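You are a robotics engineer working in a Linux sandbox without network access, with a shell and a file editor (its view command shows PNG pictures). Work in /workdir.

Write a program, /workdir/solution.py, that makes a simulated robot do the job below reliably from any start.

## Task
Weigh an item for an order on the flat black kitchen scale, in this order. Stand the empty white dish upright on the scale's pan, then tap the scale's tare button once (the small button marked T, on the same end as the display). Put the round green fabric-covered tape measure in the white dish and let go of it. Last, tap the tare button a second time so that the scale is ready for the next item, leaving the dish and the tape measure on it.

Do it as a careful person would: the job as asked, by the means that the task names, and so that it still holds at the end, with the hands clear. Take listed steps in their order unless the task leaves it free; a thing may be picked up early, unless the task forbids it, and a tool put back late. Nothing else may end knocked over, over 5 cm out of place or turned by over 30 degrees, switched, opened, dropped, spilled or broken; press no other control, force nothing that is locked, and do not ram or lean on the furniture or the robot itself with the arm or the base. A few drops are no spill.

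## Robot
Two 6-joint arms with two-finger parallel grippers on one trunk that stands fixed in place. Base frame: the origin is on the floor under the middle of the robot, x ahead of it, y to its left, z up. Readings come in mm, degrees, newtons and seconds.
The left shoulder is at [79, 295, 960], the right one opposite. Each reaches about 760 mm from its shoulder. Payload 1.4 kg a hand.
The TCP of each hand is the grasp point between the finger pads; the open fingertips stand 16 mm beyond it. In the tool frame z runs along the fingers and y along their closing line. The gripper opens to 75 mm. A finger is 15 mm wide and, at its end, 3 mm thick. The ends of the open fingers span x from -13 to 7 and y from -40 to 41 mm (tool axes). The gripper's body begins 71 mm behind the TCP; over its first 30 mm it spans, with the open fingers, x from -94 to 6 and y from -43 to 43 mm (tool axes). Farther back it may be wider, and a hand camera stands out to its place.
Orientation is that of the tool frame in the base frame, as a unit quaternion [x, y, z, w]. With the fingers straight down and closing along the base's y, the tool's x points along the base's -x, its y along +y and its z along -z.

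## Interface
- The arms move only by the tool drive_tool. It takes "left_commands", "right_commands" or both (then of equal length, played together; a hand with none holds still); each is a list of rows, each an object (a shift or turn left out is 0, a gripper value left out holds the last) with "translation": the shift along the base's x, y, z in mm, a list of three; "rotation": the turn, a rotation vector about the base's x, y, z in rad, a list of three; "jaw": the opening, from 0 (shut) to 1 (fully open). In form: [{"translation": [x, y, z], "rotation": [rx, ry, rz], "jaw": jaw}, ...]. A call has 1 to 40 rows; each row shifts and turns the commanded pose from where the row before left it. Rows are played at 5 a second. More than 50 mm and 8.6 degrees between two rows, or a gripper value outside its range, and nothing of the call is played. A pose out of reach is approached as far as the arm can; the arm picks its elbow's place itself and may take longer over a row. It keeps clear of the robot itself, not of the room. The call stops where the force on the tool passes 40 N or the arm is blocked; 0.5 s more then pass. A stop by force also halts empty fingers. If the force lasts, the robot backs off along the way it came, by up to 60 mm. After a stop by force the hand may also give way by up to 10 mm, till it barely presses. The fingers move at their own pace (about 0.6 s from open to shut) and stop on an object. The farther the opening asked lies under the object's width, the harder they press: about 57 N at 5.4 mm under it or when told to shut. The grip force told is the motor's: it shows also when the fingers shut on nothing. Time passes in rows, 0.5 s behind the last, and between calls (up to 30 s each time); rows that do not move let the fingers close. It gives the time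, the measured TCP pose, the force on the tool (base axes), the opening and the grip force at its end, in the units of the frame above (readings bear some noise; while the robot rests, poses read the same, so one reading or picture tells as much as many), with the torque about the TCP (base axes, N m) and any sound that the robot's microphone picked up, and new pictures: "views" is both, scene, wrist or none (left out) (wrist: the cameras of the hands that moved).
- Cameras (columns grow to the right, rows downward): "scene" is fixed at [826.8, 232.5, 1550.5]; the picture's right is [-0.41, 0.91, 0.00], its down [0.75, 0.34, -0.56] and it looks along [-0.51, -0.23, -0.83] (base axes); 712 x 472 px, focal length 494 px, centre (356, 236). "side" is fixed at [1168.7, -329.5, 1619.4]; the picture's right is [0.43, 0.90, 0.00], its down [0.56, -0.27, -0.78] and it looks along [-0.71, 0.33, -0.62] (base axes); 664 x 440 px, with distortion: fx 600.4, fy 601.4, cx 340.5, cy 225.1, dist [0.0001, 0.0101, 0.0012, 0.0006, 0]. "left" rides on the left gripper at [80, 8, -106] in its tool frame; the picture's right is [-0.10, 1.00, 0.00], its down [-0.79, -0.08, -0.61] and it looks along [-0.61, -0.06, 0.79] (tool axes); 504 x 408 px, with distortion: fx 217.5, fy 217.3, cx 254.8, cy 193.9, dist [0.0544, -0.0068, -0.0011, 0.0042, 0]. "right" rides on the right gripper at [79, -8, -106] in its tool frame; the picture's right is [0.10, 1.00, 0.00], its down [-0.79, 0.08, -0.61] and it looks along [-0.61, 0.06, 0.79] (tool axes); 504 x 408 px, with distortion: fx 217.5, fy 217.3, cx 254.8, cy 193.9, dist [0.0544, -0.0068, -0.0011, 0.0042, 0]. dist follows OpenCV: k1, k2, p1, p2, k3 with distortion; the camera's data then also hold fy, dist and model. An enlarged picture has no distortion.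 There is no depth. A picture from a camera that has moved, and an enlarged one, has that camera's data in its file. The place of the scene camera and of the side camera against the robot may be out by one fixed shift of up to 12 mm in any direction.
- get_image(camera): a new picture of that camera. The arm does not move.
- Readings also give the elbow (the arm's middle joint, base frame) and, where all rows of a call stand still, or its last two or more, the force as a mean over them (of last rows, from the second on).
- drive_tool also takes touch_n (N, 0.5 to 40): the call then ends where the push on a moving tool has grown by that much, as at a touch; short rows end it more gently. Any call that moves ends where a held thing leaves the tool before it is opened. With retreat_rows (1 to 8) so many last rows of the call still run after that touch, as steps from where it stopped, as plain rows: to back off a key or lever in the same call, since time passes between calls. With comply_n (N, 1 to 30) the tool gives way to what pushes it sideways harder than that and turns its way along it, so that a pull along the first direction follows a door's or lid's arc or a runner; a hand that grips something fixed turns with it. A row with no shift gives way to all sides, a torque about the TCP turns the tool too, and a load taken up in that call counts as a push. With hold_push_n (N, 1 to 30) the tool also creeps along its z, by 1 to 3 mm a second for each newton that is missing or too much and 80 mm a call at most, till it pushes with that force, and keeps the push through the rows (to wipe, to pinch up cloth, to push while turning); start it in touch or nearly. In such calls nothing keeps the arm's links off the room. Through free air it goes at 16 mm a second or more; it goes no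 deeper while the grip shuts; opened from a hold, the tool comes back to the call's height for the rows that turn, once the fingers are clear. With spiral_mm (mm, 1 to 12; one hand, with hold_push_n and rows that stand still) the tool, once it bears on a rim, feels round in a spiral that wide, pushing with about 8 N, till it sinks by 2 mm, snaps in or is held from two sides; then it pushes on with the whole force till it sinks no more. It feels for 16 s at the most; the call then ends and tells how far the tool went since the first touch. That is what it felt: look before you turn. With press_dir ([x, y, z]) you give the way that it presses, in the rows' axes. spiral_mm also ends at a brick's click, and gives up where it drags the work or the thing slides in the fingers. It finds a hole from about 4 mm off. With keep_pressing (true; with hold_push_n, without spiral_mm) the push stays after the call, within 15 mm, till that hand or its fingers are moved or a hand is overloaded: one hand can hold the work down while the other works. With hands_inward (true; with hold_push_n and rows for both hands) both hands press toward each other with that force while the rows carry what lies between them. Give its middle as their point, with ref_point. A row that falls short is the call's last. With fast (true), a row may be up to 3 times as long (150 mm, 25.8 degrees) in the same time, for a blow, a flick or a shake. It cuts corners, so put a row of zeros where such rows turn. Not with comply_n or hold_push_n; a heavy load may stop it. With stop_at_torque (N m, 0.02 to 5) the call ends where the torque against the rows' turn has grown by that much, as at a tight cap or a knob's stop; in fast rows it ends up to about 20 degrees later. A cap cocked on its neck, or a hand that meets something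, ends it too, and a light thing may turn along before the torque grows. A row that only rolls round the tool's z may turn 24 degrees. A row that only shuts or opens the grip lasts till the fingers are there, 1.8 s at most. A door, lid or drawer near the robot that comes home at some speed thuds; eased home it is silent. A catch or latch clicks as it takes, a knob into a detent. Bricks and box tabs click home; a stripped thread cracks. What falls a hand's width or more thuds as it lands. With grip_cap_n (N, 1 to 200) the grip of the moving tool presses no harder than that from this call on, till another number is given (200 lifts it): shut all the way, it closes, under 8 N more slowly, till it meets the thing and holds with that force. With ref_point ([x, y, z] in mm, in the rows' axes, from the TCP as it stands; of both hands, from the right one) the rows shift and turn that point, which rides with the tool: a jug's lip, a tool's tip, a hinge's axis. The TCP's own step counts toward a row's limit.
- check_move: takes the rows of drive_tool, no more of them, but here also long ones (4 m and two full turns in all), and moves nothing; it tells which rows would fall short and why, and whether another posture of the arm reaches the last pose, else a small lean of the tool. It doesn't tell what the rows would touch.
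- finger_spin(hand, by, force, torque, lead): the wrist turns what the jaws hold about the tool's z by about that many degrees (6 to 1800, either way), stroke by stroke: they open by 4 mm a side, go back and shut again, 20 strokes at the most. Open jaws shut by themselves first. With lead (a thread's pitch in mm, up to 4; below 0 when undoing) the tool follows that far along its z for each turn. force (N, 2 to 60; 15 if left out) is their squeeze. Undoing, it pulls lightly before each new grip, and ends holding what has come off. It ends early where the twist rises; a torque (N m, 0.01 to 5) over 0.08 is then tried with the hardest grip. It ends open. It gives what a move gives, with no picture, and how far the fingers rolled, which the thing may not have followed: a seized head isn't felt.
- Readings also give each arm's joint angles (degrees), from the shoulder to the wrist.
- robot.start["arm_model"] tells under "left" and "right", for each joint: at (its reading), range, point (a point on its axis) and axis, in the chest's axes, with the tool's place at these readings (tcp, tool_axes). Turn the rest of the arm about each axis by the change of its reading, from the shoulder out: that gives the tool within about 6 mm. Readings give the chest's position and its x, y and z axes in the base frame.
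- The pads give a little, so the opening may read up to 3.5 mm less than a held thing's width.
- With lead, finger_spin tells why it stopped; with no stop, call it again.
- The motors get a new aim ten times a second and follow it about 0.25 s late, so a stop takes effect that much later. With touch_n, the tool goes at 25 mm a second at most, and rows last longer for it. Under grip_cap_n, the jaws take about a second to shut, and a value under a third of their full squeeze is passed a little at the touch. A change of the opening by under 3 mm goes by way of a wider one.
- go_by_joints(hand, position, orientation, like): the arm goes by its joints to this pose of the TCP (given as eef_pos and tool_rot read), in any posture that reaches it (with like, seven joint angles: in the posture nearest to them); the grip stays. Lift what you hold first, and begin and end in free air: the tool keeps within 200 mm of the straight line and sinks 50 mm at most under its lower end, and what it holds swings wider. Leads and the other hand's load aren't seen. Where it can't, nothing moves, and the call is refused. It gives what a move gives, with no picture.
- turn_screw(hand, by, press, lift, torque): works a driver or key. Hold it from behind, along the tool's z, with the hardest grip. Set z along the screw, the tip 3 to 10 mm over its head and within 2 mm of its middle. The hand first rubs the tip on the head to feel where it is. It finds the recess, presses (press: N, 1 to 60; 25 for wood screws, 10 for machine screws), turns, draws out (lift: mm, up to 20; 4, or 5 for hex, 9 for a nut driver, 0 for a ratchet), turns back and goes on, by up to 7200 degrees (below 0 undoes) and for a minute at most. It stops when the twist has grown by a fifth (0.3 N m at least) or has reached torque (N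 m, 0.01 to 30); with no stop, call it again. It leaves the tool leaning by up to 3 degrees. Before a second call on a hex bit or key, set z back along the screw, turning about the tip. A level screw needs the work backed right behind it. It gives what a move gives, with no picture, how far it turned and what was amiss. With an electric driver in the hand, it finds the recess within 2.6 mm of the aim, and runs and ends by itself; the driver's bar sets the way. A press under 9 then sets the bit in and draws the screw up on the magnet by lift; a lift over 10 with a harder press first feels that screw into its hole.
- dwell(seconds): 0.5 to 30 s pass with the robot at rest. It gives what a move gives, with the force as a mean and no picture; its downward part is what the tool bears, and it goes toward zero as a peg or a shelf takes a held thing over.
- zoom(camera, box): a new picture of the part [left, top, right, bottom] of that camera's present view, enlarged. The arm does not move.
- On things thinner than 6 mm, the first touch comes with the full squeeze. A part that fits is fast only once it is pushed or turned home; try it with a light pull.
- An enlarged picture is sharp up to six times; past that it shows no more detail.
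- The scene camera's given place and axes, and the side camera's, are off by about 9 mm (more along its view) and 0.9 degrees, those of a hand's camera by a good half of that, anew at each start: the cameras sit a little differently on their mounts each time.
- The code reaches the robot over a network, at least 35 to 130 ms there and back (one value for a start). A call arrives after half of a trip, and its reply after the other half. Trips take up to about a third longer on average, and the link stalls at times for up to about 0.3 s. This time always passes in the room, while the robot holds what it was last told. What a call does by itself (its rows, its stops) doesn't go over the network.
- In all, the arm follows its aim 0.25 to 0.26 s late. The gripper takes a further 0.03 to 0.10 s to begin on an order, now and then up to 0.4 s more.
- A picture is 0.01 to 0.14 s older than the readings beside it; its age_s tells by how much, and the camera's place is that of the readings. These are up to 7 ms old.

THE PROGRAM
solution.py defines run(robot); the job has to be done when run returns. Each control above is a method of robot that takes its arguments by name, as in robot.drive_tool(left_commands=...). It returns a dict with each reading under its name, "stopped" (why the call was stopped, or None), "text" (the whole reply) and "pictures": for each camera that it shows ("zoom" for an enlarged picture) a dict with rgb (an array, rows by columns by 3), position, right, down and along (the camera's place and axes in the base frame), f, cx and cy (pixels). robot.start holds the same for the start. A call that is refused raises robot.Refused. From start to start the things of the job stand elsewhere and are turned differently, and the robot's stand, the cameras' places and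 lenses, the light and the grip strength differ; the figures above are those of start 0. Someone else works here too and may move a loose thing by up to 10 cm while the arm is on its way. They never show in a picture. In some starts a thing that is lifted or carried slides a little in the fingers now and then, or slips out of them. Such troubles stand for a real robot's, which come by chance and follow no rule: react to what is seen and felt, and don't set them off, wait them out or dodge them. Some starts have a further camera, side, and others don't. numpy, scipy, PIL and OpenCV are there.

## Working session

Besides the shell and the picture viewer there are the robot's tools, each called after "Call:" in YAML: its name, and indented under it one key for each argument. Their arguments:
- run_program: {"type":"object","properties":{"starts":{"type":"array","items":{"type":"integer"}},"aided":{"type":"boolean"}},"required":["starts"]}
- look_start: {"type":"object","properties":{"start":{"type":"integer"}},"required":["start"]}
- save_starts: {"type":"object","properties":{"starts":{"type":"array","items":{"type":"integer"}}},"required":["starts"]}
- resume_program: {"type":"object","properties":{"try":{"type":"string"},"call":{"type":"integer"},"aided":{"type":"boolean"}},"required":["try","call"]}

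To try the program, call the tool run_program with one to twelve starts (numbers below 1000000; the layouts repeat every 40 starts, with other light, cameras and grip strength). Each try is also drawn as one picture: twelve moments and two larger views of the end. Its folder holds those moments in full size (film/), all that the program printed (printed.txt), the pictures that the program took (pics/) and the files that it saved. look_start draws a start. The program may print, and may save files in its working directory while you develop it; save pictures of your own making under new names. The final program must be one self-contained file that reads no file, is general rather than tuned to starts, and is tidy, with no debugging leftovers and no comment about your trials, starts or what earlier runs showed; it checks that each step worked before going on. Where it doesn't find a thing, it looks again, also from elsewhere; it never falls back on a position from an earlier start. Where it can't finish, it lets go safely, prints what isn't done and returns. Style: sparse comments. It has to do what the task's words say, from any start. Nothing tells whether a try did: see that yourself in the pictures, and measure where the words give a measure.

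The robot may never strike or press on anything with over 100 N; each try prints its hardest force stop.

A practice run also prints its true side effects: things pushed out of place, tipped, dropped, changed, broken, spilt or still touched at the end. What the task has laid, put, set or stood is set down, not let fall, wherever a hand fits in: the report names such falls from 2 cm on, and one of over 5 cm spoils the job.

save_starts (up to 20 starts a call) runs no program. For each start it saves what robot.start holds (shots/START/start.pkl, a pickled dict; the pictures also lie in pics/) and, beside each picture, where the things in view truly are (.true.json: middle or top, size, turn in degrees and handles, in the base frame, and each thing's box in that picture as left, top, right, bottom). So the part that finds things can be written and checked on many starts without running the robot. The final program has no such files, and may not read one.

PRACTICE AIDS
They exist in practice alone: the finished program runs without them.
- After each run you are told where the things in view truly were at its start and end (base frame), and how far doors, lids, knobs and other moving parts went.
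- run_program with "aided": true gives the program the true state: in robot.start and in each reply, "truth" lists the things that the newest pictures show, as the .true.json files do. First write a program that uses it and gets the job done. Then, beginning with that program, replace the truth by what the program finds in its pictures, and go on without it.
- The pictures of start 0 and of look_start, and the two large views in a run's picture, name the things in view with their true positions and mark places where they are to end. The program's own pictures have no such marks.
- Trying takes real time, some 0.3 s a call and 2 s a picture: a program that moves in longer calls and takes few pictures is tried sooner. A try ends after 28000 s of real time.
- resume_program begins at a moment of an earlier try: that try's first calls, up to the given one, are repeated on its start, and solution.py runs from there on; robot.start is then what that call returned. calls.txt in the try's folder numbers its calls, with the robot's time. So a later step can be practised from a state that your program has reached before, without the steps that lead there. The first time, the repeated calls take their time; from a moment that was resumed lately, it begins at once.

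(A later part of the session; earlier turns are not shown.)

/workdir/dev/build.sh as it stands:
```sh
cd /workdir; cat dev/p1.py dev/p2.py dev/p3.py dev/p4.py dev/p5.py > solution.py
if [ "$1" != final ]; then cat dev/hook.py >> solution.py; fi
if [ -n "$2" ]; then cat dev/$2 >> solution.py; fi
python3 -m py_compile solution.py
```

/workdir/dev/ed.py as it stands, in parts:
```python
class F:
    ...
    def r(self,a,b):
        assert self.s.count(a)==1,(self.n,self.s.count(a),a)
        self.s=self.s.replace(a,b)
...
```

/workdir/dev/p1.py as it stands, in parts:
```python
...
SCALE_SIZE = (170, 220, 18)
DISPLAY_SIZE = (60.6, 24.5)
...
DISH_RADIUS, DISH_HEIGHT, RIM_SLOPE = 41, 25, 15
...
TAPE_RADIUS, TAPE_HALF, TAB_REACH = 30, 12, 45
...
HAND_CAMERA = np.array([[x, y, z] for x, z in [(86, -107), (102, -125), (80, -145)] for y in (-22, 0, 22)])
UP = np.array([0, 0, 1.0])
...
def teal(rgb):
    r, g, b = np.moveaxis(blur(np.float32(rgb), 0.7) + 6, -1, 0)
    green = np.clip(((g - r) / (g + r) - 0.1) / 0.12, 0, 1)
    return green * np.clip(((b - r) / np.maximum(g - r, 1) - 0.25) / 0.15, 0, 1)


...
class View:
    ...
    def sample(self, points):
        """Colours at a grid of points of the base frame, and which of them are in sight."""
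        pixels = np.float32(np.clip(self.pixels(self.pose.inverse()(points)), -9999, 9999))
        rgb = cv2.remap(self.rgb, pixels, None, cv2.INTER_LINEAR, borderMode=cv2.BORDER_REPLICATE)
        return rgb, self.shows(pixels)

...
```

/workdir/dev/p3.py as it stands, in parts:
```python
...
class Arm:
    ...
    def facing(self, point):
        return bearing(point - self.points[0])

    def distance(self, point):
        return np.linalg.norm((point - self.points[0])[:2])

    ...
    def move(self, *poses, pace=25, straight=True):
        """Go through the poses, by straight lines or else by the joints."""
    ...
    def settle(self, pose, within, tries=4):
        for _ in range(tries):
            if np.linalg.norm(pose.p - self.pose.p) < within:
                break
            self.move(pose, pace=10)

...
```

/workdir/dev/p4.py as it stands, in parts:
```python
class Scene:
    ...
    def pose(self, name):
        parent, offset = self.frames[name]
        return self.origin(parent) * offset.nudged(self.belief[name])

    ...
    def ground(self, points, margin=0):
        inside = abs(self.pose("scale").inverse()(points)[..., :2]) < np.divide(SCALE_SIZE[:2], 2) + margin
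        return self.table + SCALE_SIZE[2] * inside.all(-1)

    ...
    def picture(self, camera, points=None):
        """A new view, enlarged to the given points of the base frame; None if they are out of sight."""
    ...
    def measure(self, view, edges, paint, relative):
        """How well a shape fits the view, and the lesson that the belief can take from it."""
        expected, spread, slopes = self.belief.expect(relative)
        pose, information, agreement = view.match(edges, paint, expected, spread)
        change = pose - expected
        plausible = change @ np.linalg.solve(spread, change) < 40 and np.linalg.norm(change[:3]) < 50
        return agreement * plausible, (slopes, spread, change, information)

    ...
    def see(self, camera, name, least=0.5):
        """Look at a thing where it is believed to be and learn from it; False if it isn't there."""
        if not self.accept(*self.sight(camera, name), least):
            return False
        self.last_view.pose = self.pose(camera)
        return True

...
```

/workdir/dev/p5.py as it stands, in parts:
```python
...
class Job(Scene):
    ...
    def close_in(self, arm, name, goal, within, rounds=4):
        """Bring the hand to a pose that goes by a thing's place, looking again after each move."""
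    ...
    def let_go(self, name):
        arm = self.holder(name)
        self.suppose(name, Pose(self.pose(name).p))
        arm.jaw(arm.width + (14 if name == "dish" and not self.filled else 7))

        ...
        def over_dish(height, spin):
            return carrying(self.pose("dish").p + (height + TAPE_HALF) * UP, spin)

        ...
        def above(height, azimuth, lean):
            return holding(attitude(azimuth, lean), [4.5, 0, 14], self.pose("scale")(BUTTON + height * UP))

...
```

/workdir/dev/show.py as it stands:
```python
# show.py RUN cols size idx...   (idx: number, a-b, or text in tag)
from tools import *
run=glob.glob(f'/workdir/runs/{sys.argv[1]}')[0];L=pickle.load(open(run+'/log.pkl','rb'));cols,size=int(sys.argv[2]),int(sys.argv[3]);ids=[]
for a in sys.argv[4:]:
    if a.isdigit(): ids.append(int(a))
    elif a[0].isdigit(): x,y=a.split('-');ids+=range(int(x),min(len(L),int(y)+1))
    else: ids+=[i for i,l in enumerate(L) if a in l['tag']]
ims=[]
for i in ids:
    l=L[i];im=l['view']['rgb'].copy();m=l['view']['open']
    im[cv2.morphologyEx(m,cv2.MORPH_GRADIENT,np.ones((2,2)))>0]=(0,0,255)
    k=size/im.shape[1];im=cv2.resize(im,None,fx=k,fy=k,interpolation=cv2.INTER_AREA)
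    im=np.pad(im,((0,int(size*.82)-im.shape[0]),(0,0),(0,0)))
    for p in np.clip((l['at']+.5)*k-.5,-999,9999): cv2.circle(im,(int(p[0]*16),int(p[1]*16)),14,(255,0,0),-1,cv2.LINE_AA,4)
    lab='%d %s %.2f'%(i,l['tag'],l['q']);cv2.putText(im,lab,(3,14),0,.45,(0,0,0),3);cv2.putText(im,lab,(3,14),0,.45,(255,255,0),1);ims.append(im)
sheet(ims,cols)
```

View /workdir/tmp/a.png

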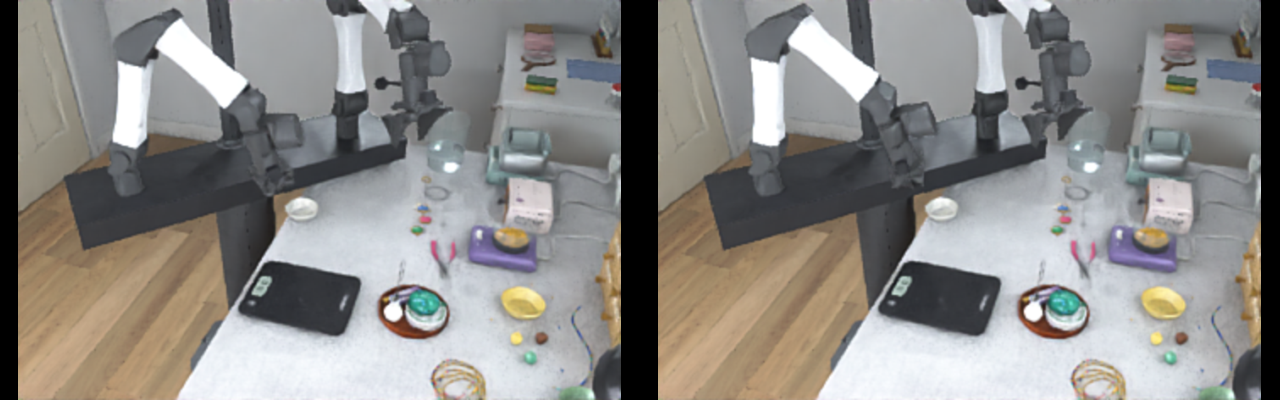

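```bash
cd /workdir/dev; grep -v check ../runs/009_start0/printed.txt | grep -B9 -A8 '== let_go' | tail -20 | cut -c1-120; cat ed.py; python3 - <<'E'
from ed import F
with F('p4.py') as f:
    f.r("self.filled = (teal(rgb) > 0.5).mean() > 0.6","self.filled = bool((teal(rgb) > 0.5).mean() > 0.6)")
    f.r("""        grey = self.picture(camera, grid.reshape(-1, 3)).sample(grid)[0].mean(2)
""","""        view = self.picture(camera, grid.reshape(-1, 3))
        if view is None:
            return 0
        grey = view.sample(grid)[0].mean(2)
""")
with F('p1.py') as f:
    f.r("TAPE_RADIUS, TAPE_HALF, TAB_REACH = 30, 12, 45\n","TAPE_RADIUS, TAPE_HALF, TAB_REACH = 30, 12, 45\n# Any lower in the dish, the fingers would have no room to open beside the tape measure.\nRELEASE_HEIGHT = 17\n")
with F('p5.py') as f:
    f.r("        self.taps = 0\n","        self.taps, self.failures, self.random = 0, 0, np.random.default_rng(0)\n")
    f.r("    def park(self, arm, turn=0):",'''    def variety(self):
        """A random cost, so that a step that has failed is tried in another way."""
        return self.random.uniform(0, 100 * self.failures)

    def park(self, arm, turn=0):''')
    f.r("""                cost = max(arm.distance(dish), arm.distance(pan)) + abs(turn) / 2 + 8 * extra
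                options.append((cost, arm, poses, (arm, way)))
""","""                # Over the robot's trunk the hand's camera would lose sight of the dish.
                hidden = max(arm.points[0, 0] + 125 - poses[1](HAND_CAMERA)[:, 0].min(), 0)
                cost = max(arm.distance(dish), arm.distance(pan)) + abs(turn) / 2 + 8 * extra + 8 * hidden
                options.append((cost + self.variety(), arm, poses, (arm, way)))
""")
    f.r("""        self.close_in(arm, "dish", lambda: over_dish(30, spin), 1.5)
        self.close_in(arm, "dish", lambda: over_dish(17, spin), 1.5)
""","""        self.close_in(arm, "dish", lambda: over_dish(DISH_HEIGHT + 8, spin), 1.5)
        arm.settle(over_dish(RELEASE_HEIGHT, spin), 1.5, 3)
""")
    f.r("""            options.append((arm.distance(button) + 5 * lean, arm, [above(80, *way), above(-30, *way)], (arm, way)))
""","""            cost = arm.distance(button) + 5 * lean + 2 * abs(turn) + self.variety()
            options.append((cost, arm, [above(80, *way), above(-30, *way)], (arm, way)))
""")
    f.r("""        for arm, lean in product(self.arms.values(), (10, 20, 30, 40)):
            way = arm.facing(button), lean
""","""        for arm, turn, lean in product(self.arms.values(), (-30, 0, 30), (10, 20, 30, 40)):
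            way = arm.facing(button) + turn, lean
""")
    f.r("""                if arm.width > 1:
                    place = self.pose(name).p
                    arm.move(arm.pose + (self.ground(place) + TAPE_HALF * (name == "tape") - place[2]) * UP, pace=8)
                self.let_go(name)
""","""                if arm.width > 1:
                    arm.move(arm.pose + (self.resting_height(name) - self.pose(name).p[2]) * UP, pace=8)
                self.let_go(name)
""")
    f.r("    def recover(self, finishing=False):",'''    def resting_height(self, name):
        if name == "dish":
            return self.ground(self.pose(name).p)
        return self.table + SCALE_SIZE[2] + TAPE_HALF + RELEASE_HEIGHT * (self.tape_from_dish() < 75)

    def recover(self, finishing=False):''')
    f.r("""            if np.linalg.norm((self.pose("tape").p - self.pose("dish").p)[:2]) < 18:
""","""            if self.tape_from_dish() < 18:
""")
    f.r("    def place_tape(self):",'''    def tape_from_dish(self):
        return np.linalg.norm((self.pose("tape").p - self.pose("dish").p)[:2]) if "dish" in self.frames else np.inf

    def place_tape(self):''')
    f.r("""        for count in range(tries):
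            try:
                if count:
""","""        for self.failures in range(tries):
            try:
                if self.failures:
""")
E
sh build.sh
```

```text
#22 left dish q=0.87 d=[-2 2 -1 0 -0 0] chi=3
--
#84 left dish q=0.47 d=[3 -6 9 1 -0 -0] chi=13
Trouble: the dish is not where it was
== recover call 185
#85 left tape q=0.34 d=[-1 1 1 -2 0 3] chi=2
#86 left tape q=0.49 d=[1 3 22 -5 4 -0] chi=8
 c188 t=158 left rows=3 w=58.8 g=57 F=[-4 2 6]
  TRUE dish [485 -16 792] 4 18.0
  TRUE measure [487 -20 804] 2 -139.0
   move left [480 -8 796] err [6.3 -4.2 12.6] q [32 38 111 -24 72 -10]
== let_go call 188
 c189 t=159 left rows=1 w=64.0 g=0 F=[-3 2 2]
  TRUE dish [485 -17 790] 0 17.0
  TRUE measure [487 -21 796] 16 -138.0
 c190 t=161 left rows=6 w=64.8 g=0 F=[3 -2 -3]
  TRUE dish [452 20 839] 2 18.0
  TRUE measure [455 16 845] 14 -139.0
   move left [460 21 865] err [-5.5 3.9 -7.8] q [30 24 120 -16 70 -12]
 c191 t=165 left rows=12 w=64.8 g=0 F=[4 -1 -2]
class F:
    def __init__(self,n): self.n=n; self.s=open(n).read()
    def __enter__(self): return self
    def __exit__(self,t,*a):
        if t is None: open(self.n,'w').write(self.s)
    def r(self,a,b):
        assert self.s.count(a)==1,(self.n,self.s.count(a),a)
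        self.s=self.s.replace(a,b)
    def between(self,a,b,new):
        i=self.s.index(a);j=self.s.index(b,i) if b else len(self.s)
        self.s=self.s[:i]+new+self.s[j:]
```

Call:
run_program:
  starts: [0,4,17,7,1,15]
  aided: true

```text
start 0: the program ran to its end; ended at 126 s after 151 calls; force stops 0; side effects: none; picture: runs/010_start0/film.png
truly, at the start (base frame, mm): glazed bead dish middle [348.0, 176.0, 772.0], turned 33.0 degrees; kitchen scale pan top [479.0, -15.0, 778.0], turned -45.0 degrees; kitchen scale tare button middle [445.0, -128.0, 779.0], slid to -0.0 (shut 0.0, open 2.0); fabric covered tape measure middle [614.0, 167.0, 790.0], turned -105.0 degrees; resin pendant middle [387.0, 324.0, 763.0], turned -15.0 degrees; resin pendant middle [363.0, 366.0, 763.0], turned -40.0 degrees; kitchen scale middle [467.0, -28.0, 769.0], turned -45.0 degrees; resin pendant middle [321.0, 390.0, 763.0], turned -65.0 degrees; round nose pliers handle middle [486.0, 304.0, 764.0], turned to -0.0 degrees (shut 0.0, open 13.0); round nose pliers middle [510.0, 316.0, 764.0], turned -37.0 degrees; spinner switch middle [507.0, 400.0, 802.0], turned to -20.0 degrees (shut -20.0, open 20.0); silver bangle middle [276.0, 467.0, 763.0], turned -45.0 degrees; small glue tube middle [559.0, 157.0, 771.0], turned -4.0 degrees; long beading needle middle [592.0, 118.0, 826.0], turned -108.0 degrees; long beading needle middle [593.0, 117.0, 827.0], turned -107.0 degrees; glue tube cap middle [557.0, 120.0, 770.0], turned -4.0 degrees
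truly, at the end (base frame, mm): glazed bead dish middle [483.0, -15.0, 790.0], turned 26.0 degrees; kitchen scale pan top [479.0, -15.0, 778.0], turned -45.0 degrees; kitchen scale tare button middle [445.0, -128.0, 779.0], slid to -0.0 (shut 0.0, open 2.0); fabric covered tape measure middle [484.0, -13.0, 796.0], turned -137.0 degrees; resin pendant middle [387.0, 324.0, 763.0], turned -15.0 degrees; resin pendant middle [363.0, 366.0, 763.0], turned -40.0 degrees; resin pendant middle [321.0, 390.0, 763.0], turned -65.0 degrees; round nose pliers handle middle [486.0, 304.0, 764.0], turned to -0.0 degrees (shut 0.0, open 13.0); spinner switch middle [507.0, 400.0, 802.0], turned to -20.0 degrees (shut -20.0, open 20.0); round nose pliers middle [510.0, 316.0, 764.0], turned -37.0 degrees; silver bangle middle [276.0, 467.0, 763.0], turned -45.0 degrees; clear spinner bowl middle [558.0, 446.0, 822.0], turned -45.0 degrees; brass ring middle [208.0, 484.0, 762.0], turned -45.0 degrees; spinner turntable middle [558.0, 446.0, 801.0], turned to 0.0 degrees (shut 0.0, open 360.0); electric bead spinner middle [549.0, 436.0, 778.0], turned -45.0 degrees; curing lamp start button middle [473.0, 551.0, 827.0], slid to -0.0 (shut 0.0, open 2.0)
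truly, parts that move: kitchen scale tare button slides from 0 (shut) to 2 (open) mm: -0 at the start, -0 to -0 on the way, -0 at the end; round nose pliers handle turns from 0 (shut) to 13 (open) degrees: -0 at the start, -0 to -0 on the way, -0 at the end; spinner switch turns from -20 (shut) to 20 (open) degrees: -20 at the start, -20 to -20 on the way, -20 at the end; spinner turntable turns from 0 (shut) to 360 (open) degrees: 0 at the start, 0 to 0 on the way, 0 at the end; curing lamp start button slides from 0 (shut) to 2 (open) mm: -0 at the start, -0 to -0 on the way, -0 at the end; tool drawer slides from 0 (shut) to 320 (open) mm: 0 at the start, 0 to 0 on the way, 0 at the end; tape measure rewind button slides from 0 (shut) to 1 (open) mm: -0 at the start, -0 to -0 on the way, -0 at the end; tape measure pull tab slides from 0 (shut) to 1500 (open) mm: 0 at the start, 0 to 0 on the way, 0 at the end

start 4: the program ran to its end; ended at 112 s after 137 calls; force stops 0; side effects: none; picture: runs/010_start4/film.png
truly, at the start (base frame, mm): glazed bead dish middle [230.0, 72.0, 772.0], turned -38.0 degrees; kitchen scale pan top [515.0, -51.0, 778.0], turned -45.0 degrees; kitchen scale tare button middle [480.0, -163.0, 779.0], slid to -0.0 (shut 0.0, open 2.0); fabric covered tape measure middle [649.0, 132.0, 790.0], turned -105.0 degrees; kitchen scale middle [502.0, -63.0, 769.0], turned -45.0 degrees; resin pendant middle [422.0, 289.0, 763.0], turned -15.0 degrees; resin pendant middle [398.0, 331.0, 763.0], turned -40.0 degrees; resin pendant middle [356.0, 355.0, 763.0], turned -65.0 degrees; round nose pliers handle middle [521.0, 268.0, 764.0], turned to -0.0 degrees (shut 0.0, open 13.0); glue tube cap middle [592.0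, 84.0, 770.0], turned -4.0 degrees; small glue tube middle [594.0, 122.0, 771.0], turned -4.0 degrees; long beading needle middle [628.0, 82.0, 826.0], turned -108.0 degrees; long beading needle middle [629.0, 82.0, 827.0], turned -107.0 degrees; long beading needle middle [631.0, 83.0, 827.0], turned -108.0 degrees; tool drawer middle [331.0, 218.0, 641.0], slid to 0.0 (shut 0.0, open 320.0); glue tube cap middle [608.0, 92.0, 770.0], turned -3.0 degrees
truly, at the end (base frame, mm): glazed bead dish middle [516.0, -52.0, 790.0], turned -101.0 degrees; kitchen scale pan top [515.0, -51.0, 778.0], turned -45.0 degrees; kitchen scale tare button middle [480.0, -163.0, 779.0], slid to -0.0 (shut 0.0, open 2.0); fabric covered tape measure middle [516.0, -52.0, 796.0], turned -140.0 degrees; resin pendant middle [356.0, 355.0, 763.0], turned -65.0 degrees; resin pendant middle [398.0, 331.0, 763.0], turned -40.0 degrees; resin pendant middle [422.0, 289.0, 763.0], turned -15.0 degrees; silver bangle middle [311.0, 431.0, 763.0], turned -45.0 degrees; brass ring middle [244.0, 449.0, 762.0], turned -45.0 degrees; spinner switch middle [543.0, 365.0, 802.0], turned to -20.0 degrees (shut -20.0, open 20.0); round nose pliers handle middle [521.0, 268.0, 764.0], turned to -0.0 degrees (shut 0.0, open 13.0); round nose pliers middle [545.0, 280.0, 764.0], turned -37.0 degrees; curing lamp start button middle [508.0, 516.0, 827.0], slid to -0.0 (shut 0.0, open 2.0); measuring jug middle [191.0, 552.0, 832.0], turned 140.0 degrees; clear spinner bowl middle [594.0, 410.0, 822.0], turned -45.0 degrees; spinner turntable middle [594.0, 410.0, 801.0], turned to 0.0 degrees (shut 0.0, open 360.0)
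truly, parts that move: kitchen scale tare button slides from 0 (shut) to 2 (open) mm: -0 at the start, -0 to -0 on the way, -0 at the end; round nose pliers handle turns from 0 (shut) to 13 (open) degrees: -0 at the start, -0 to -0 on the way, -0 at the end; tool drawer slides from 0 (shut) to 320 (open) mm: 0 at the start, 0 to 0 on the way, 0 at the end; spinner switch turns from -20 (shut) to 20 (open) degrees: -20 at the start, -20 to -20 on the way, -20 at the end; curing lamp start button slides from 0 (shut) to 2 (open) mm: -0 at the start, -0 to -0 on the way, -0 at the end; spinner turntable turns from 0 (shut) to 360 (open) degrees: 0 at the start, 0 to 0 on the way, 0 at the end; tape measure rewind button slides from 0 (shut) to 1 (open) mm: -0 at the start, -0 to -0 on the way, -0 at the end; tape measure pull tab slides from 0 (shut) to 1500 (open) mm: 0 at the start, 0 to 0.1 on the way, -0 at the end

start 17: the program ran to its end; ended at 112 s after 146 calls; force stops 0; side effects: none; picture: runs/010_start17/film.png
truly, at the start (base frame, mm): glazed bead dish middle [267.0, 63.0, 772.0], turned 55.0 degrees; kitchen scale pan top [515.0, -51.0, 778.0], turned -45.0 degrees; kitchen scale tare button middle [480.0, -163.0, 779.0], slid to -0.0 (shut 0.0, open 2.0); fabric covered tape measure middle [649.0, 132.0, 790.0], turned -105.0 degrees; resin pendant middle [422.0, 289.0, 763.0], turned -15.0 degrees; resin pendant middle [398.0, 331.0, 763.0], turned -40.0 degrees; resin pendant middle [357.0, 355.0, 763.0], turned -65.0 degrees; kitchen scale middle [502.0, -64.0, 769.0], turned -45.0 degrees; round nose pliers handle middle [521.0, 268.0, 764.0], turned to -0.0 degrees (shut 0.0, open 13.0); tool drawer middle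 [331.0, 218.0, 641.0], slid to 0.0 (shut 0.0, open 320.0); round nose pliers middle [546.0, 280.0, 764.0], turned -37.0 degrees; small glue tube middle [594.0, 122.0, 771.0], turned -4.0 degrees; glue tube cap middle [592.0, 84.0, 770.0], turned -4.0 degrees; silver bangle middle [311.0, 431.0, 763.0], turned -45.0 degrees; small glue tube middle [610.0, 130.0, 769.0], turned -3.0 degrees; glue tube cap middle [608.0, 92.0, 770.0], turned -3.0 degrees
truly, at the end (base frame, mm): glazed bead dish middle [511.0, -47.0, 790.0], turned 19.0 degrees; kitchen scale pan top [515.0, -51.0, 778.0], turned -45.0 degrees; kitchen scale tare button middle [480.0, -163.0, 779.0], slid to -0.0 (shut 0.0, open 2.0); fabric covered tape measure middle [511.0, -47.0, 796.0], turned -139.0 degrees; resin pendant middle [357.0, 355.0, 763.0], turned -65.0 degrees; resin pendant middle [398.0, 331.0, 763.0], turned -40.0 degrees; resin pendant middle [422.0, 289.0, 763.0], turned -15.0 degrees; silver bangle middle [311.0, 431.0, 763.0], turned -45.0 degrees; brass ring middle [244.0, 449.0, 762.0], turned -45.0 degrees; spinner switch middle [543.0, 365.0, 802.0], turned to -20.0 degrees (shut -20.0, open 20.0); round nose pliers handle middle [521.0, 268.0, 764.0], turned to -0.0 degrees (shut 0.0, open 13.0); round nose pliers middle [546.0, 280.0, 764.0], turned -37.0 degrees; measuring jug middle [191.0, 552.0, 832.0], turned 140.0 degrees; curing lamp start button middle [508.0, 515.0, 827.0], slid to -0.0 (shut 0.0, open 2.0); clear spinner bowl middle [594.0, 410.0, 822.0], turned -45.0 degrees; spinner turntable middle [594.0, 410.0, 801.0], turned to 0.0 degrees (shut 0.0, open 360.0)
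truly, parts that move: kitchen scale tare button slides from 0 (shut) to 2 (open) mm: -0 at the start, -0 to -0 on the way, -0 at the end; round nose pliers handle turns from 0 (shut) to 13 (open) degrees: -0 at the start, -0 to -0 on the way, -0 at the end; tool drawer slides from 0 (shut) to 320 (open) mm: 0 at the start, 0 to 0 on the way, 0 at the end; spinner switch turns from -20 (shut) to 20 (open) degrees: -20 at the start, -20 to -20 on the way, -20 at the end; curing lamp start button slides from 0 (shut) to 2 (open) mm: -0 at the start, -0 to -0 on the way, -0 at the end; cleaner start button slides from 0 (shut) to 2 (open) mm: -0 at the start, -0 to -0 on the way, -0 at the end; spinner turntable turns from 0 (shut) to 360 (open) degrees: 0 at the start, 0 to 0 on the way, 0 at the end; tape measure rewind button slides from 0 (shut) to 1 (open) mm: -0 at the start, -0 to -0 on the way, -0 at the end

start 7: the program ran to its end; ended at 109 s after 134 calls; force stops 0; side effects: none; picture: runs/010_start7/film.png
truly, at the start (base frame, mm): glazed bead dish middle [339.0, 95.0, 772.0], turned -11.0 degrees; kitchen scale pan top [550.0, -16.0, 778.0], turned -45.0 degrees; kitchen scale tare button middle [515.0, -128.0, 779.0], slid to -0.0 (shut 0.0, open 2.0); fabric covered tape measure middle [685.0, 167.0, 790.0], turned -105.0 degrees; resin pendant middle [458.0, 324.0, 763.0], turned -15.0 degrees; kitchen scale middle [537.0, -28.0, 769.0], turned -45.0 degrees; resin pendant middle [433.0, 366.0, 763.0], turned -40.0 degrees; resin pendant middle [392.0, 390.0, 763.0], turned -65.0 degrees; tool drawer middle [367.0, 254.0, 641.0], slid to 0.0 (shut 0.0, open 320.0); round nose pliers handle middle [557.0, 303.0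, 764.0], turned to -0.0 degrees (shut 0.0, open 13.0); silver bangle middle [346.0, 467.0, 763.0], turned -45.0 degrees; brass ring middle [279.0, 484.0, 762.0], turned -45.0 degrees; round nose pliers middle [581.0, 316.0, 764.0], turned -37.0 degrees; small glue tube middle [630.0, 157.0, 771.0], turned -4.0 degrees; glue tube cap middle [627.0, 120.0, 770.0], turned -4.0 degrees; long beading needle middle [664.0, 117.0, 827.0], turned -107.0 degrees
truly, at the end (base frame, mm): glazed bead dish middle [549.0, -17.0, 790.0], turned -11.0 degrees; kitchen scale pan top [550.0, -16.0, 778.0], turned -45.0 degrees; kitchen scale tare button middle [515.0, -128.0, 779.0], slid to -0.0 (shut 0.0, open 2.0); fabric covered tape measure middle [549.0, -17.0, 796.0], turned -144.0 degrees; resin pendant middle [392.0, 390.0, 763.0], turned -65.0 degrees; resin pendant middle [433.0, 366.0, 763.0], turned -40.0 degrees; resin pendant middle [458.0, 324.0, 763.0], turned -15.0 degrees; silver bangle middle [346.0, 467.0, 763.0], turned -45.0 degrees; brass ring middle [279.0, 484.0, 762.0], turned -45.0 degrees; round nose pliers handle middle [557.0, 303.0, 764.0], turned to -0.0 degrees (shut 0.0, open 13.0); spinner switch middle [578.0, 400.0, 802.0], turned to -20.0 degrees (shut -20.0, open 20.0); round nose pliers middle [581.0, 316.0, 764.0], turned -37.0 degrees; measuring jug middle [226.0, 587.0, 832.0], turned 140.0 degrees; tool drawer middle [367.0, 254.0, 641.0], slid to 0.0 (shut 0.0, open 320.0); curing lamp start button middle [544.0, 551.0, 827.0], slid to -0.0 (shut 0.0, open 2.0); clear spinner bowl middle [629.0, 445.0, 822.0], turned -45.0 degrees
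truly, parts that move: kitchen scale tare button slides from 0 (shut) to 2 (open) mm: -0 at the start, -0 to -0 on the way, -0 at the end; tool drawer slides from 0 (shut) to 320 (open) mm: 0 at the start, 0 to 0 on the way, 0 at the end; round nose pliers handle turns from 0 (shut) to 13 (open) degrees: -0 at the start, -0 to -0 on the way, -0 at the end; spinner switch turns from -20 (shut) to 20 (open) degrees: -20 at the start, -20 to -20 on the way, -20 at the end; curing lamp start button slides from 0 (shut) to 2 (open) mm: -0 at the start, -0 to -0 on the way, -0 at the end; tape measure rewind button slides from 0 (shut) to 1 (open) mm: -0 at the start, -0 to -0 on the way, -0 at the end; tape measure pull tab slides from 0 (shut) to 1500 (open) mm: 0 at the start, 0 to 0 on the way, -0 at the end

start 1: the program ran to its end; ended at 136 s after 174 calls; force stops 0; side effects: none; picture: runs/010_start1/film.png
truly, at the start (base frame, mm): glazed bead dish middle [276.0, 85.0, 772.0], turned 99.0 degrees; kitchen scale pan top [444.0, -51.0, 778.0], turned -45.0 degrees; kitchen scale tare button middle [409.0, -163.0, 779.0], slid to -0.0 (shut 0.0, open 2.0); fabric covered tape measure middle [579.0, 132.0, 790.0], turned -105.0 degrees; resin pendant middle [351.0, 289.0, 763.0], turned -15.0 degrees; kitchen scale middle [431.0, -63.0, 769.0], turned -45.0 degrees; resin pendant middle [327.0, 331.0, 763.0], turned -40.0 degrees; round nose pliers handle middle [450.0, 268.0, 764.0], turned to -0.0 degrees (shut 0.0, open 13.0); resin pendant middle [286.0, 355.0, 763.0], turned -65.0 degrees; round nose pliers middle [475.0, 280.0, 764.0], turned -37.0 degrees; small glue tube middle [524.0, 122.0, 771.0], turned -4.0 degrees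; glue tube cap middle [521.0, 84.0, 770.0], turned -4.0 degrees; spinner switch middle [472.0, 365.0, 802.0], turned to -20.0 degrees (shut -20.0, open 20.0); small glue tube middle [539.0, 130.0, 769.0], turned -3.0 degrees; glue tube cap middle [537.0, 92.0, 770.0], turned -3.0 degrees; tape measure rewind button middle [579.0, 132.0, 802.0], slid to -0.0 (shut 0.0, open 1.0)
truly, at the end (base frame, mm): glazed bead dish middle [450.0, -52.0, 790.0], turned 80.0 degrees; kitchen scale pan top [444.0, -51.0, 778.0], turned -45.0 degrees; kitchen scale tare button middle [409.0, -163.0, 779.0], slid to -0.0 (shut 0.0, open 2.0); fabric covered tape measure middle [450.0, -52.0, 796.0], turned -145.0 degrees; resin pendant middle [351.0, 289.0, 763.0], turned -15.0 degrees; resin pendant middle [327.0, 331.0, 763.0], turned -40.0 degrees; spinner switch middle [472.0, 365.0, 802.0], turned to -20.0 degrees (shut -20.0, open 20.0); resin pendant middle [286.0, 355.0, 763.0], turned -65.0 degrees; round nose pliers handle middle [450.0, 268.0, 764.0], turned to -0.0 degrees (shut 0.0, open 13.0); round nose pliers middle [475.0, 280.0, 764.0], turned -37.0 degrees; clear spinner bowl middle [523.0, 410.0, 822.0], turned -45.0 degrees; spinner turntable middle [523.0, 410.0, 801.0], turned to 0.0 degrees (shut 0.0, open 360.0); silver bangle middle [240.0, 431.0, 763.0], turned -45.0 degrees; electric bead spinner middle [514.0, 401.0, 778.0], turned -45.0 degrees; curing lamp start button middle [437.0, 516.0, 827.0], slid to -0.0 (shut 0.0, open 2.0); tape measure rewind button middle [446.0, -53.0, 808.0], slid to -0.0 (shut 0.0, open 1.0)
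truly, parts that move: kitchen scale tare button slides from 0 (shut) to 2 (open) mm: -0 at the start, -0 to -0 on the way, -0 at the end; round nose pliers handle turns from 0 (shut) to 13 (open) degrees: -0 at the start, -0 to -0 on the way, -0 at the end; spinner switch turns from -20 (shut) to 20 (open) degrees: -20 at the start, -20 to -20 on the way, -20 at the end; tape measure rewind button slides from 0 (shut) to 1 (open) mm: -0 at the start, -0 to -0 on the way, -0 at the end; spinner turntable turns from 0 (shut) to 360 (open) degrees: 0 at the start, 0 to 0 on the way, 0 at the end; curing lamp start button slides from 0 (shut) to 2 (open) mm: -0 at the start, -0 to -0 on the way, -0 at the end; tool drawer slides from 0 (shut) to 320 (open) mm: 0 at the start, 0 to 0 on the way, 0 at the end; tape measure pull tab slides from 0 (shut) to 1500 (open) mm: 0 at the start, 0 to 0.4 on the way, 0.4 at the end

start 15: the program ran to its end; ended at 139 s after 157 calls; force stops 0; side effects: none; picture: runs/010_start15/film.png
truly, at the start (base frame, mm): glazed bead dish middle [414.0, 173.0, 772.0], turned 1.0 degrees; kitchen scale pan top [550.0, -15.0, 778.0], turned -45.0 degrees; kitchen scale tare button middle [516.0, -128.0, 779.0], slid to -0.0 (shut 0.0, open 2.0); fabric covered tape measure middle [685.0, 167.0, 790.0], turned -105.0 degrees; resin pendant middle [458.0, 324.0, 763.0], turned -15.0 degrees; resin pendant middle [433.0, 366.0, 763.0], turned -40.0 degrees; resin pendant middle [392.0, 390.0, 763.0], turned -65.0 degrees; kitchen scale middle [537.0, -28.0, 769.0], turned -45.0 degrees; round nose pliers handle middle [557.0, 304.0, 764.0], turned to -0.0 degrees (shut 0.0, open 13.0); tool drawer middle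 [367.0, 254.0, 641.0], slid to 0.0 (shut 0.0, open 320.0); round nose pliers middle [581.0, 316.0, 764.0], turned -37.0 degrees; silver bangle middle [346.0, 467.0, 763.0], turned -45.0 degrees; small glue tube middle [630.0, 158.0, 771.0], turned -4.0 degrees; spinner switch middle [578.0, 401.0, 802.0], turned to -20.0 degrees (shut -20.0, open 20.0); glue tube cap middle [627.0, 120.0, 770.0], turned -4.0 degrees; long beading needle middle [662.0, 117.0, 826.0], turned -108.0 degrees
truly, at the end (base frame, mm): glazed bead dish middle [552.0, -15.0, 790.0], turned -5.0 degrees; kitchen scale pan top [550.0, -15.0, 778.0], turned -45.0 degrees; kitchen scale tare button middle [516.0, -128.0, 779.0], slid to -0.0 (shut 0.0, open 2.0); fabric covered tape measure middle [551.0, -14.0, 796.0], turned -144.0 degrees; resin pendant middle [392.0, 390.0, 763.0], turned -65.0 degrees; resin pendant middle [433.0, 366.0, 763.0], turned -40.0 degrees; resin pendant middle [458.0, 324.0, 763.0], turned -15.0 degrees; silver bangle middle [346.0, 467.0, 763.0], turned -45.0 degrees; brass ring middle [279.0, 484.0, 762.0], turned -45.0 degrees; round nose pliers handle middle [557.0, 304.0, 764.0], turned to -0.0 degrees (shut 0.0, open 13.0); spinner switch middle [578.0, 401.0, 802.0], turned to -20.0 degrees (shut -20.0, open 20.0); round nose pliers middle [581.0, 316.0, 764.0], turned -37.0 degrees; measuring jug middle [226.0, 587.0, 832.0], turned 140.0 degrees; tool drawer middle [367.0, 254.0, 641.0], slid to 0.0 (shut 0.0, open 320.0); curing lamp start button middle [544.0, 551.0, 827.0], slid to -0.0 (shut 0.0, open 2.0); clear spinner bowl middle [629.0, 446.0, 822.0], turned -45.0 degrees
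truly, parts that move: kitchen scale tare button slides from 0 (shut) to 2 (open) mm: -0 at the start, -0 to -0 on the way, -0 at the end; round nose pliers handle turns from 0 (shut) to 13 (open) degrees: -0 at the start, -0 to -0 on the way, -0 at the end; tool drawer slides from 0 (shut) to 320 (open) mm: 0 at the start, 0 to 0 on the way, 0 at the end; spinner switch turns from -20 (shut) to 20 (open) degrees: -20 at the start, -20 to -20 on the way, -20 at the end; curing lamp start button slides from 0 (shut) to 2 (open) mm: -0 at the start, -0 to -0 on the way, -0 at the end; tape measure rewind button slides from 0 (shut) to 1 (open) mm: -0 at the start, -0 to -0 on the way, -0 at the end; tape measure pull tab slides from 0 (shut) to 1500 (open) mm: 0 at the start, 0 to 0.1 on the way, 0.1 at the end
```

```bash
cd /workdir/dev; python3 brief.py '010*'
```

```text
010_start0 #0 fingers .40 x13; #5 scene dish .28 x1; |take_dish (left c534.5 r0 -24/15) #8 left dish .16 x10; #9 left dish .31 x39; **Trouble: the dish is not where it was |recover #11 scene dish .13 x1; #12 scene dish .80 x40; #16 scene dish .37 x2; |take_dish (right c546.6 r0 31/15) #17 right scale .48 x2; |put_dish #22 right dish .59 x0; (right c0.0 r0 26/15) |tare (right c473.4 r0 24/10) D40.5 click D28.5 |take_tape T53:.27 T51:.54 T55:.22 (left c6.2 r2 -52/54) T54:.52 (left c6.1 r2 -52/54) |put_tape (left c654.9 r0 -53/53) F0.94 |tare F0.94 (right c472.8 r0 24/10) D41.0 click D29.0 F0.94 **Done.
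010_start1 |take_dish (right c477.7 r5 121/15) |put_dish (right c15.0 r1 108/15) |tare (right c412.6 r0 21/10) D47.5 #20 right dish .08 x6; #21 right dish .24 x19; #22 scene dish .85 x48; click D41.5 |take_dish (right c447.1 r0 34/15) |put_dish (right c0.0 r0 33/19) |take_tape T54:0.20 T51:.46 T53:.56 (left c5.2 r2 -55/54) T51:.60 (left c5.2 r1 -55/54) |put_tape (left c681.0 r0 -55/54) F0.95 |tare F0.95 (right c414.5 r0 22/10) D40.5 click D29.0 F0.96 **Done.
010_start15 #4 scene dish .26 x4; |take_dish (left c585.2 r0 -19/15) |put_dish #10 left dish .25 x10; (left c0.0 r0 -20/15) |tare (right c541.5 r0 20/10) D40.5 click D28.5 |take_tape T53:.57 T53:.59 T53:.46 (left c7.4 r0 -55/54) T53:.60 (left c7.3 r0 -55/54) |put_tape (left c628.0 r0 -55/54) F0.98 |tare F0.98 (right c534.5 r0 20/10) D40.5 click D29.0 F0.98 **Done.
010_start17 #0 fingers .42 x9; #5 scene dish .28 x1; |take_dish (right c539.9 r5 120/15) |put_dish (right c30.0 r3 85/22) |tare (right c486.2 r0 17/10) D40.5 click D28.5 |take_tape T52:.26 T52:.33 T53:.55 (left c6.4 r1 -56/54) T47:.60 (left c6.4 r0 -56/54) |put_tape (left c650.0 r0 -55/54) F0.95 |tare F0.95 (right c488.5 r0 17/10) D40.5 click D28.5 F0.95 **Done.
010_start4 |take_dish (right c554.9 r5 146/15) |put_dish (right c60.0 r7 88/18) |tare (right c489.1 r0 19/10) D40.5 click D28.5 |take_tape T53:.60 T53:.46 T51:.51 (left c5.1 r0 -55/54) T50:.60 (left c6.1 r0 -55/54) |put_tape (left c668.0 r0 -55/54) F0.98 |tare F0.98 (right c492.3 r0 18/10) D40.5 click D29.0 F0.98 **Done.
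010_start7 #4 scene dish .33 x3; |take_dish (right c569.8 r0 54/15) #5 right scale .24 x7; |put_dish (right c0.0 r0 55/18) |tare (right c537.1 r0 21/10) D40.5 click D28.5 |take_tape T52:.51 T53:.60 T54:.32 (left c6.2 r0 -54/54) T52:.56 (left c6.0 r0 -54/54) |put_tape (left c656.0 r0 -55/53) F0.99 |tare F0.99 (right c535.5 r0 20/10) D40.5 click D28.5 F0.99 **Done.
```

View /workdir/runs/010_start1/film.png

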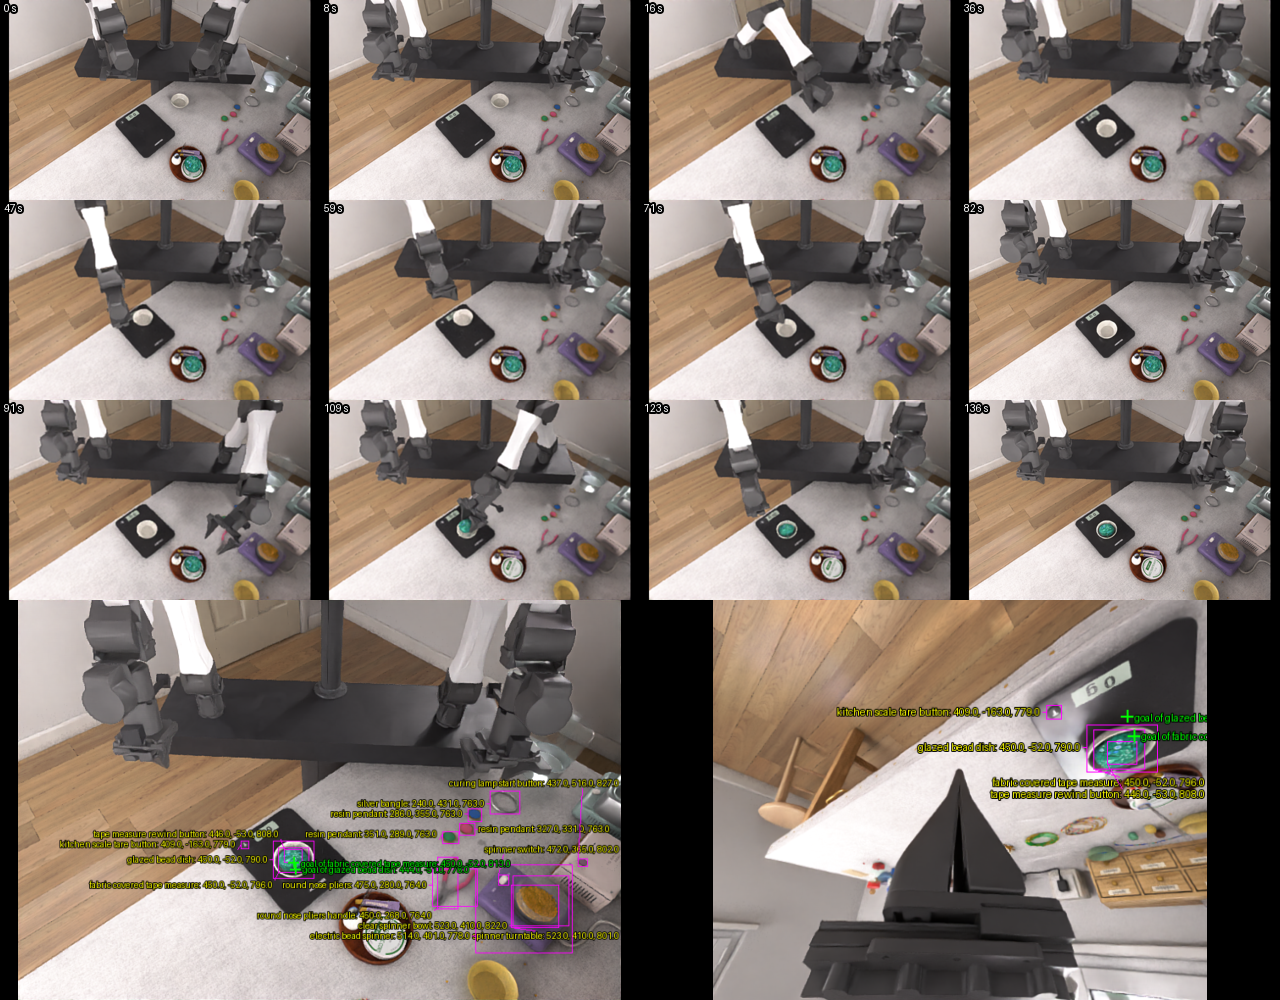

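```bash
cd /workdir/dev; awk '/== tare/{f=1} f' ../runs/010_start1/printed.txt | grep -v 'check' | cut -c1-130 | head -42; python3 show.py 010_start1 4 380 19-26
```

```text
== tare call 45
#15 scene scale q=0.95 d=[1 -0 1 0 0 0] chi=1
   -> scale [420.7 -67.4 776.4] tilt 0 table 758.4
#16 scene dish q=0.87 d=[0 -1 -1 -0 0 -0] chi=2
   -> dish [433.0 -56.8 777.0] tilt 0 table 758.9
FILL 0.00
PLAN tare button right cost 412.6 rank 0 az 21 lean 10 [[21.0, 10.0]] t=0.0
 c50 t=38 right rows=1 w=0.0 g=36 F=[3 0 2]
 c51 t=39 right rows=6 w=0.0 g=36 F=[-6 -3 -1]
   move right [399 -166 874] err [-0.1 1.0 -2.9] q [22 24 98 45 89 3]
#17 right scale q=0.93 d=[1 -1 1 -0 -0 -0] chi=0
   -> scale [420.7 -67.0 776.5] tilt 0 table 758.5
 c53 t=41 right rows=6 w=0.0 g=36 F=[-0 -0 2]
  TRUE dish [391 -73 790] 0 83.0
   move right [399 -166 819] err [-0.4 -0.3 -0.6] q [22 29 104 34 89 3]
#18 right scale q=0.93 d=[0 -0 -1 -0 -0 -0] chi=0
   -> scale [420.3 -67.0 777.0] tilt 0 table 759.0
 c55 t=43 right rows=2 w=0.0 g=36 F=[-0 -0 2]
   move right [399 -166 805] err [-0.4 -0.2 -2.0] q [22 31 106 31 89 3]
 c56 t=44 right rows=1 w=0.0 g=36 F=[7 3 -2]
   move right [399 -166 805] err [-1.1 -0.3 -2.6] q [22 31 106 30 89 3]
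 c57 t=44 right rows=1 w=0.0 g=36 F=[-1 -1 -2]
   move right [399 -166 805] err [-1.4 -0.8 0.1] q [22 30 106 31 90 4]
 c58 t=45 right rows=1 w=0.0 g=36 F=[-1 -0 0]
   move right [399 -166 805] err [0.5 0.3 0.4] q [22 30 106 31 89 3]
#19 right scale q=0.89 d=[1 1 -1 -0 0 0] chi=1
   -> scale [420.0 -66.7 777.2] tilt 0 table 759.2
DISPLAY 47.5
#20 right dish q=0.08 d=[4 -3 -3 -0 0 -0] chi=6
#21 right dish q=0.24 d=[33 -10 -10 0 0 -0] chi=19
#22 scene dish q=0.85 d=[-17 -42 34 -0 0 -0] chi=48
#23 scene dish q=0.85 d=[-17 -42 34 -0 0 -0] chi=25
#24 side dish q=0.76 d=[-28 -16 16 -0 -1 0] chi=4
   -> dish [418.7 -56.4 777.6] tilt 0 table 759.5
 c66 t=50 right rows=10 w=0.0 g=36 F=[-1 -1 -2]
NOTE  ['heard: click'] click
   move right [398 -165 817] err [-0.4 -0.5 -2.1] q [22 29 105 33 89 3]
#25 right scale q=0.93 d=[-0 1 -0 -0 -0 0] chi=0
   -> scale [419.3 -66.6 777.5] tilt 0 table 759.5
DISPLAY 41.5
 c69 t=52 right rows=8 w=0.0 g=36 F=[-1 -0 -3]
   move right [389 -169 894] err [-0.7 -1.5 0.0] q [21 20 98 48 89 3]
```

View /workdir/tmp/a.png

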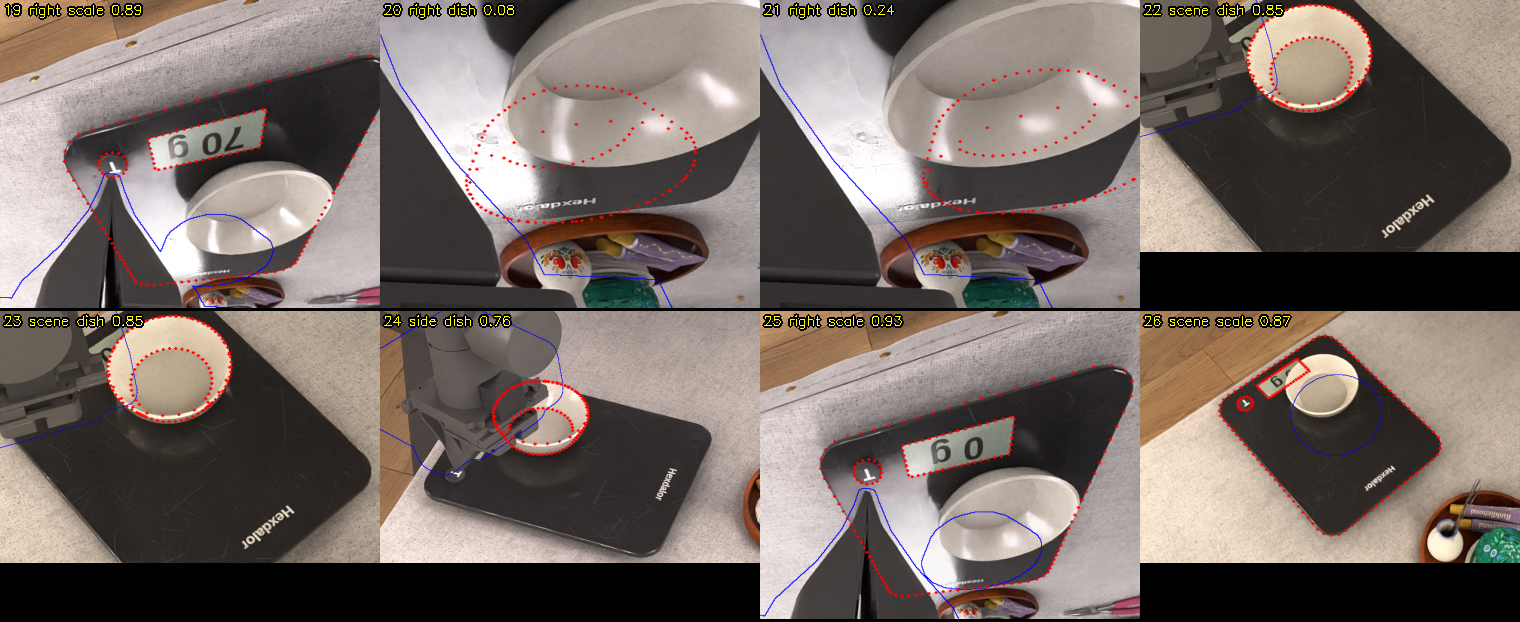

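```bash
cd /workdir/dev; awk '/== take_dish/{f=1} f' ../runs/010_start15/printed.txt | grep -v 'check' | cut -c1-130 | grep -B8 -A8 '== put_dish' | head -30; python3 - <<'E'
from ed import F
with F('p4.py') as f:
    f.r("np.divide(DISPLAY_SIZE, 2) - 2.5, 0.5))","np.divide(DISPLAY_SIZE, 2) - [6, 4], 0.5))")
with F('p5.py') as f:
    f.r("""            self.park(arm)

    def locate""","""            self.park(arm)
        self.locate("scale")
        for camera in self.fixed:
            self.see(camera, "scale")

    def locate""")
    f.r('"get the hands ready"','"find the fingertips and the scale"')
E
sh build.sh
```

```text
   move left [383 187 788] err [0.4 -0.2 0.4] q [28 21 131 15 93 -83]
#9 left dish q=0.84 d=[-0 -1 -1 0 -0 0] chi=1
   -> dish [421.5 172.7 763.8] tilt 0 table 763.8
 c27 t=24 left rows=1 w=3.1 g=60 F=[1 -0 -0]
  TRUE dish [414 172 773] 1 -2.0
 c28 t=26 left rows=4 w=7.5 g=2 F=[-1 -0 -4]
  TRUE dish [407 175 792] 23 -1.0
   move left [386 187 826] err [-2.5 0.7 -2.4] q [28 15 128 24 93 -83]
== put_dish call 28
  TRUE dish [410 174 798] 10 -3.0
#10 left dish q=0.25 d=[-2 -11 -0 11 0 1] chi=10
  TRUE dish [413 173 804] 1 -4.0
#11 left dish q=0.83 d=[1 -1 2 -2 -6 9] chi=0
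   -> dish [420.3 172.2 795.2] tilt 1 table 763.8
PLAN pan left cost 0.0 rank 0 az -20 lean 15 [-11.0, 0] t=0.0
 c33 t=31 left rows=18 w=2.0 g=60 F=[-10 9 -1]
  TRUE dish [544 -12 800] 2 -4.0
```

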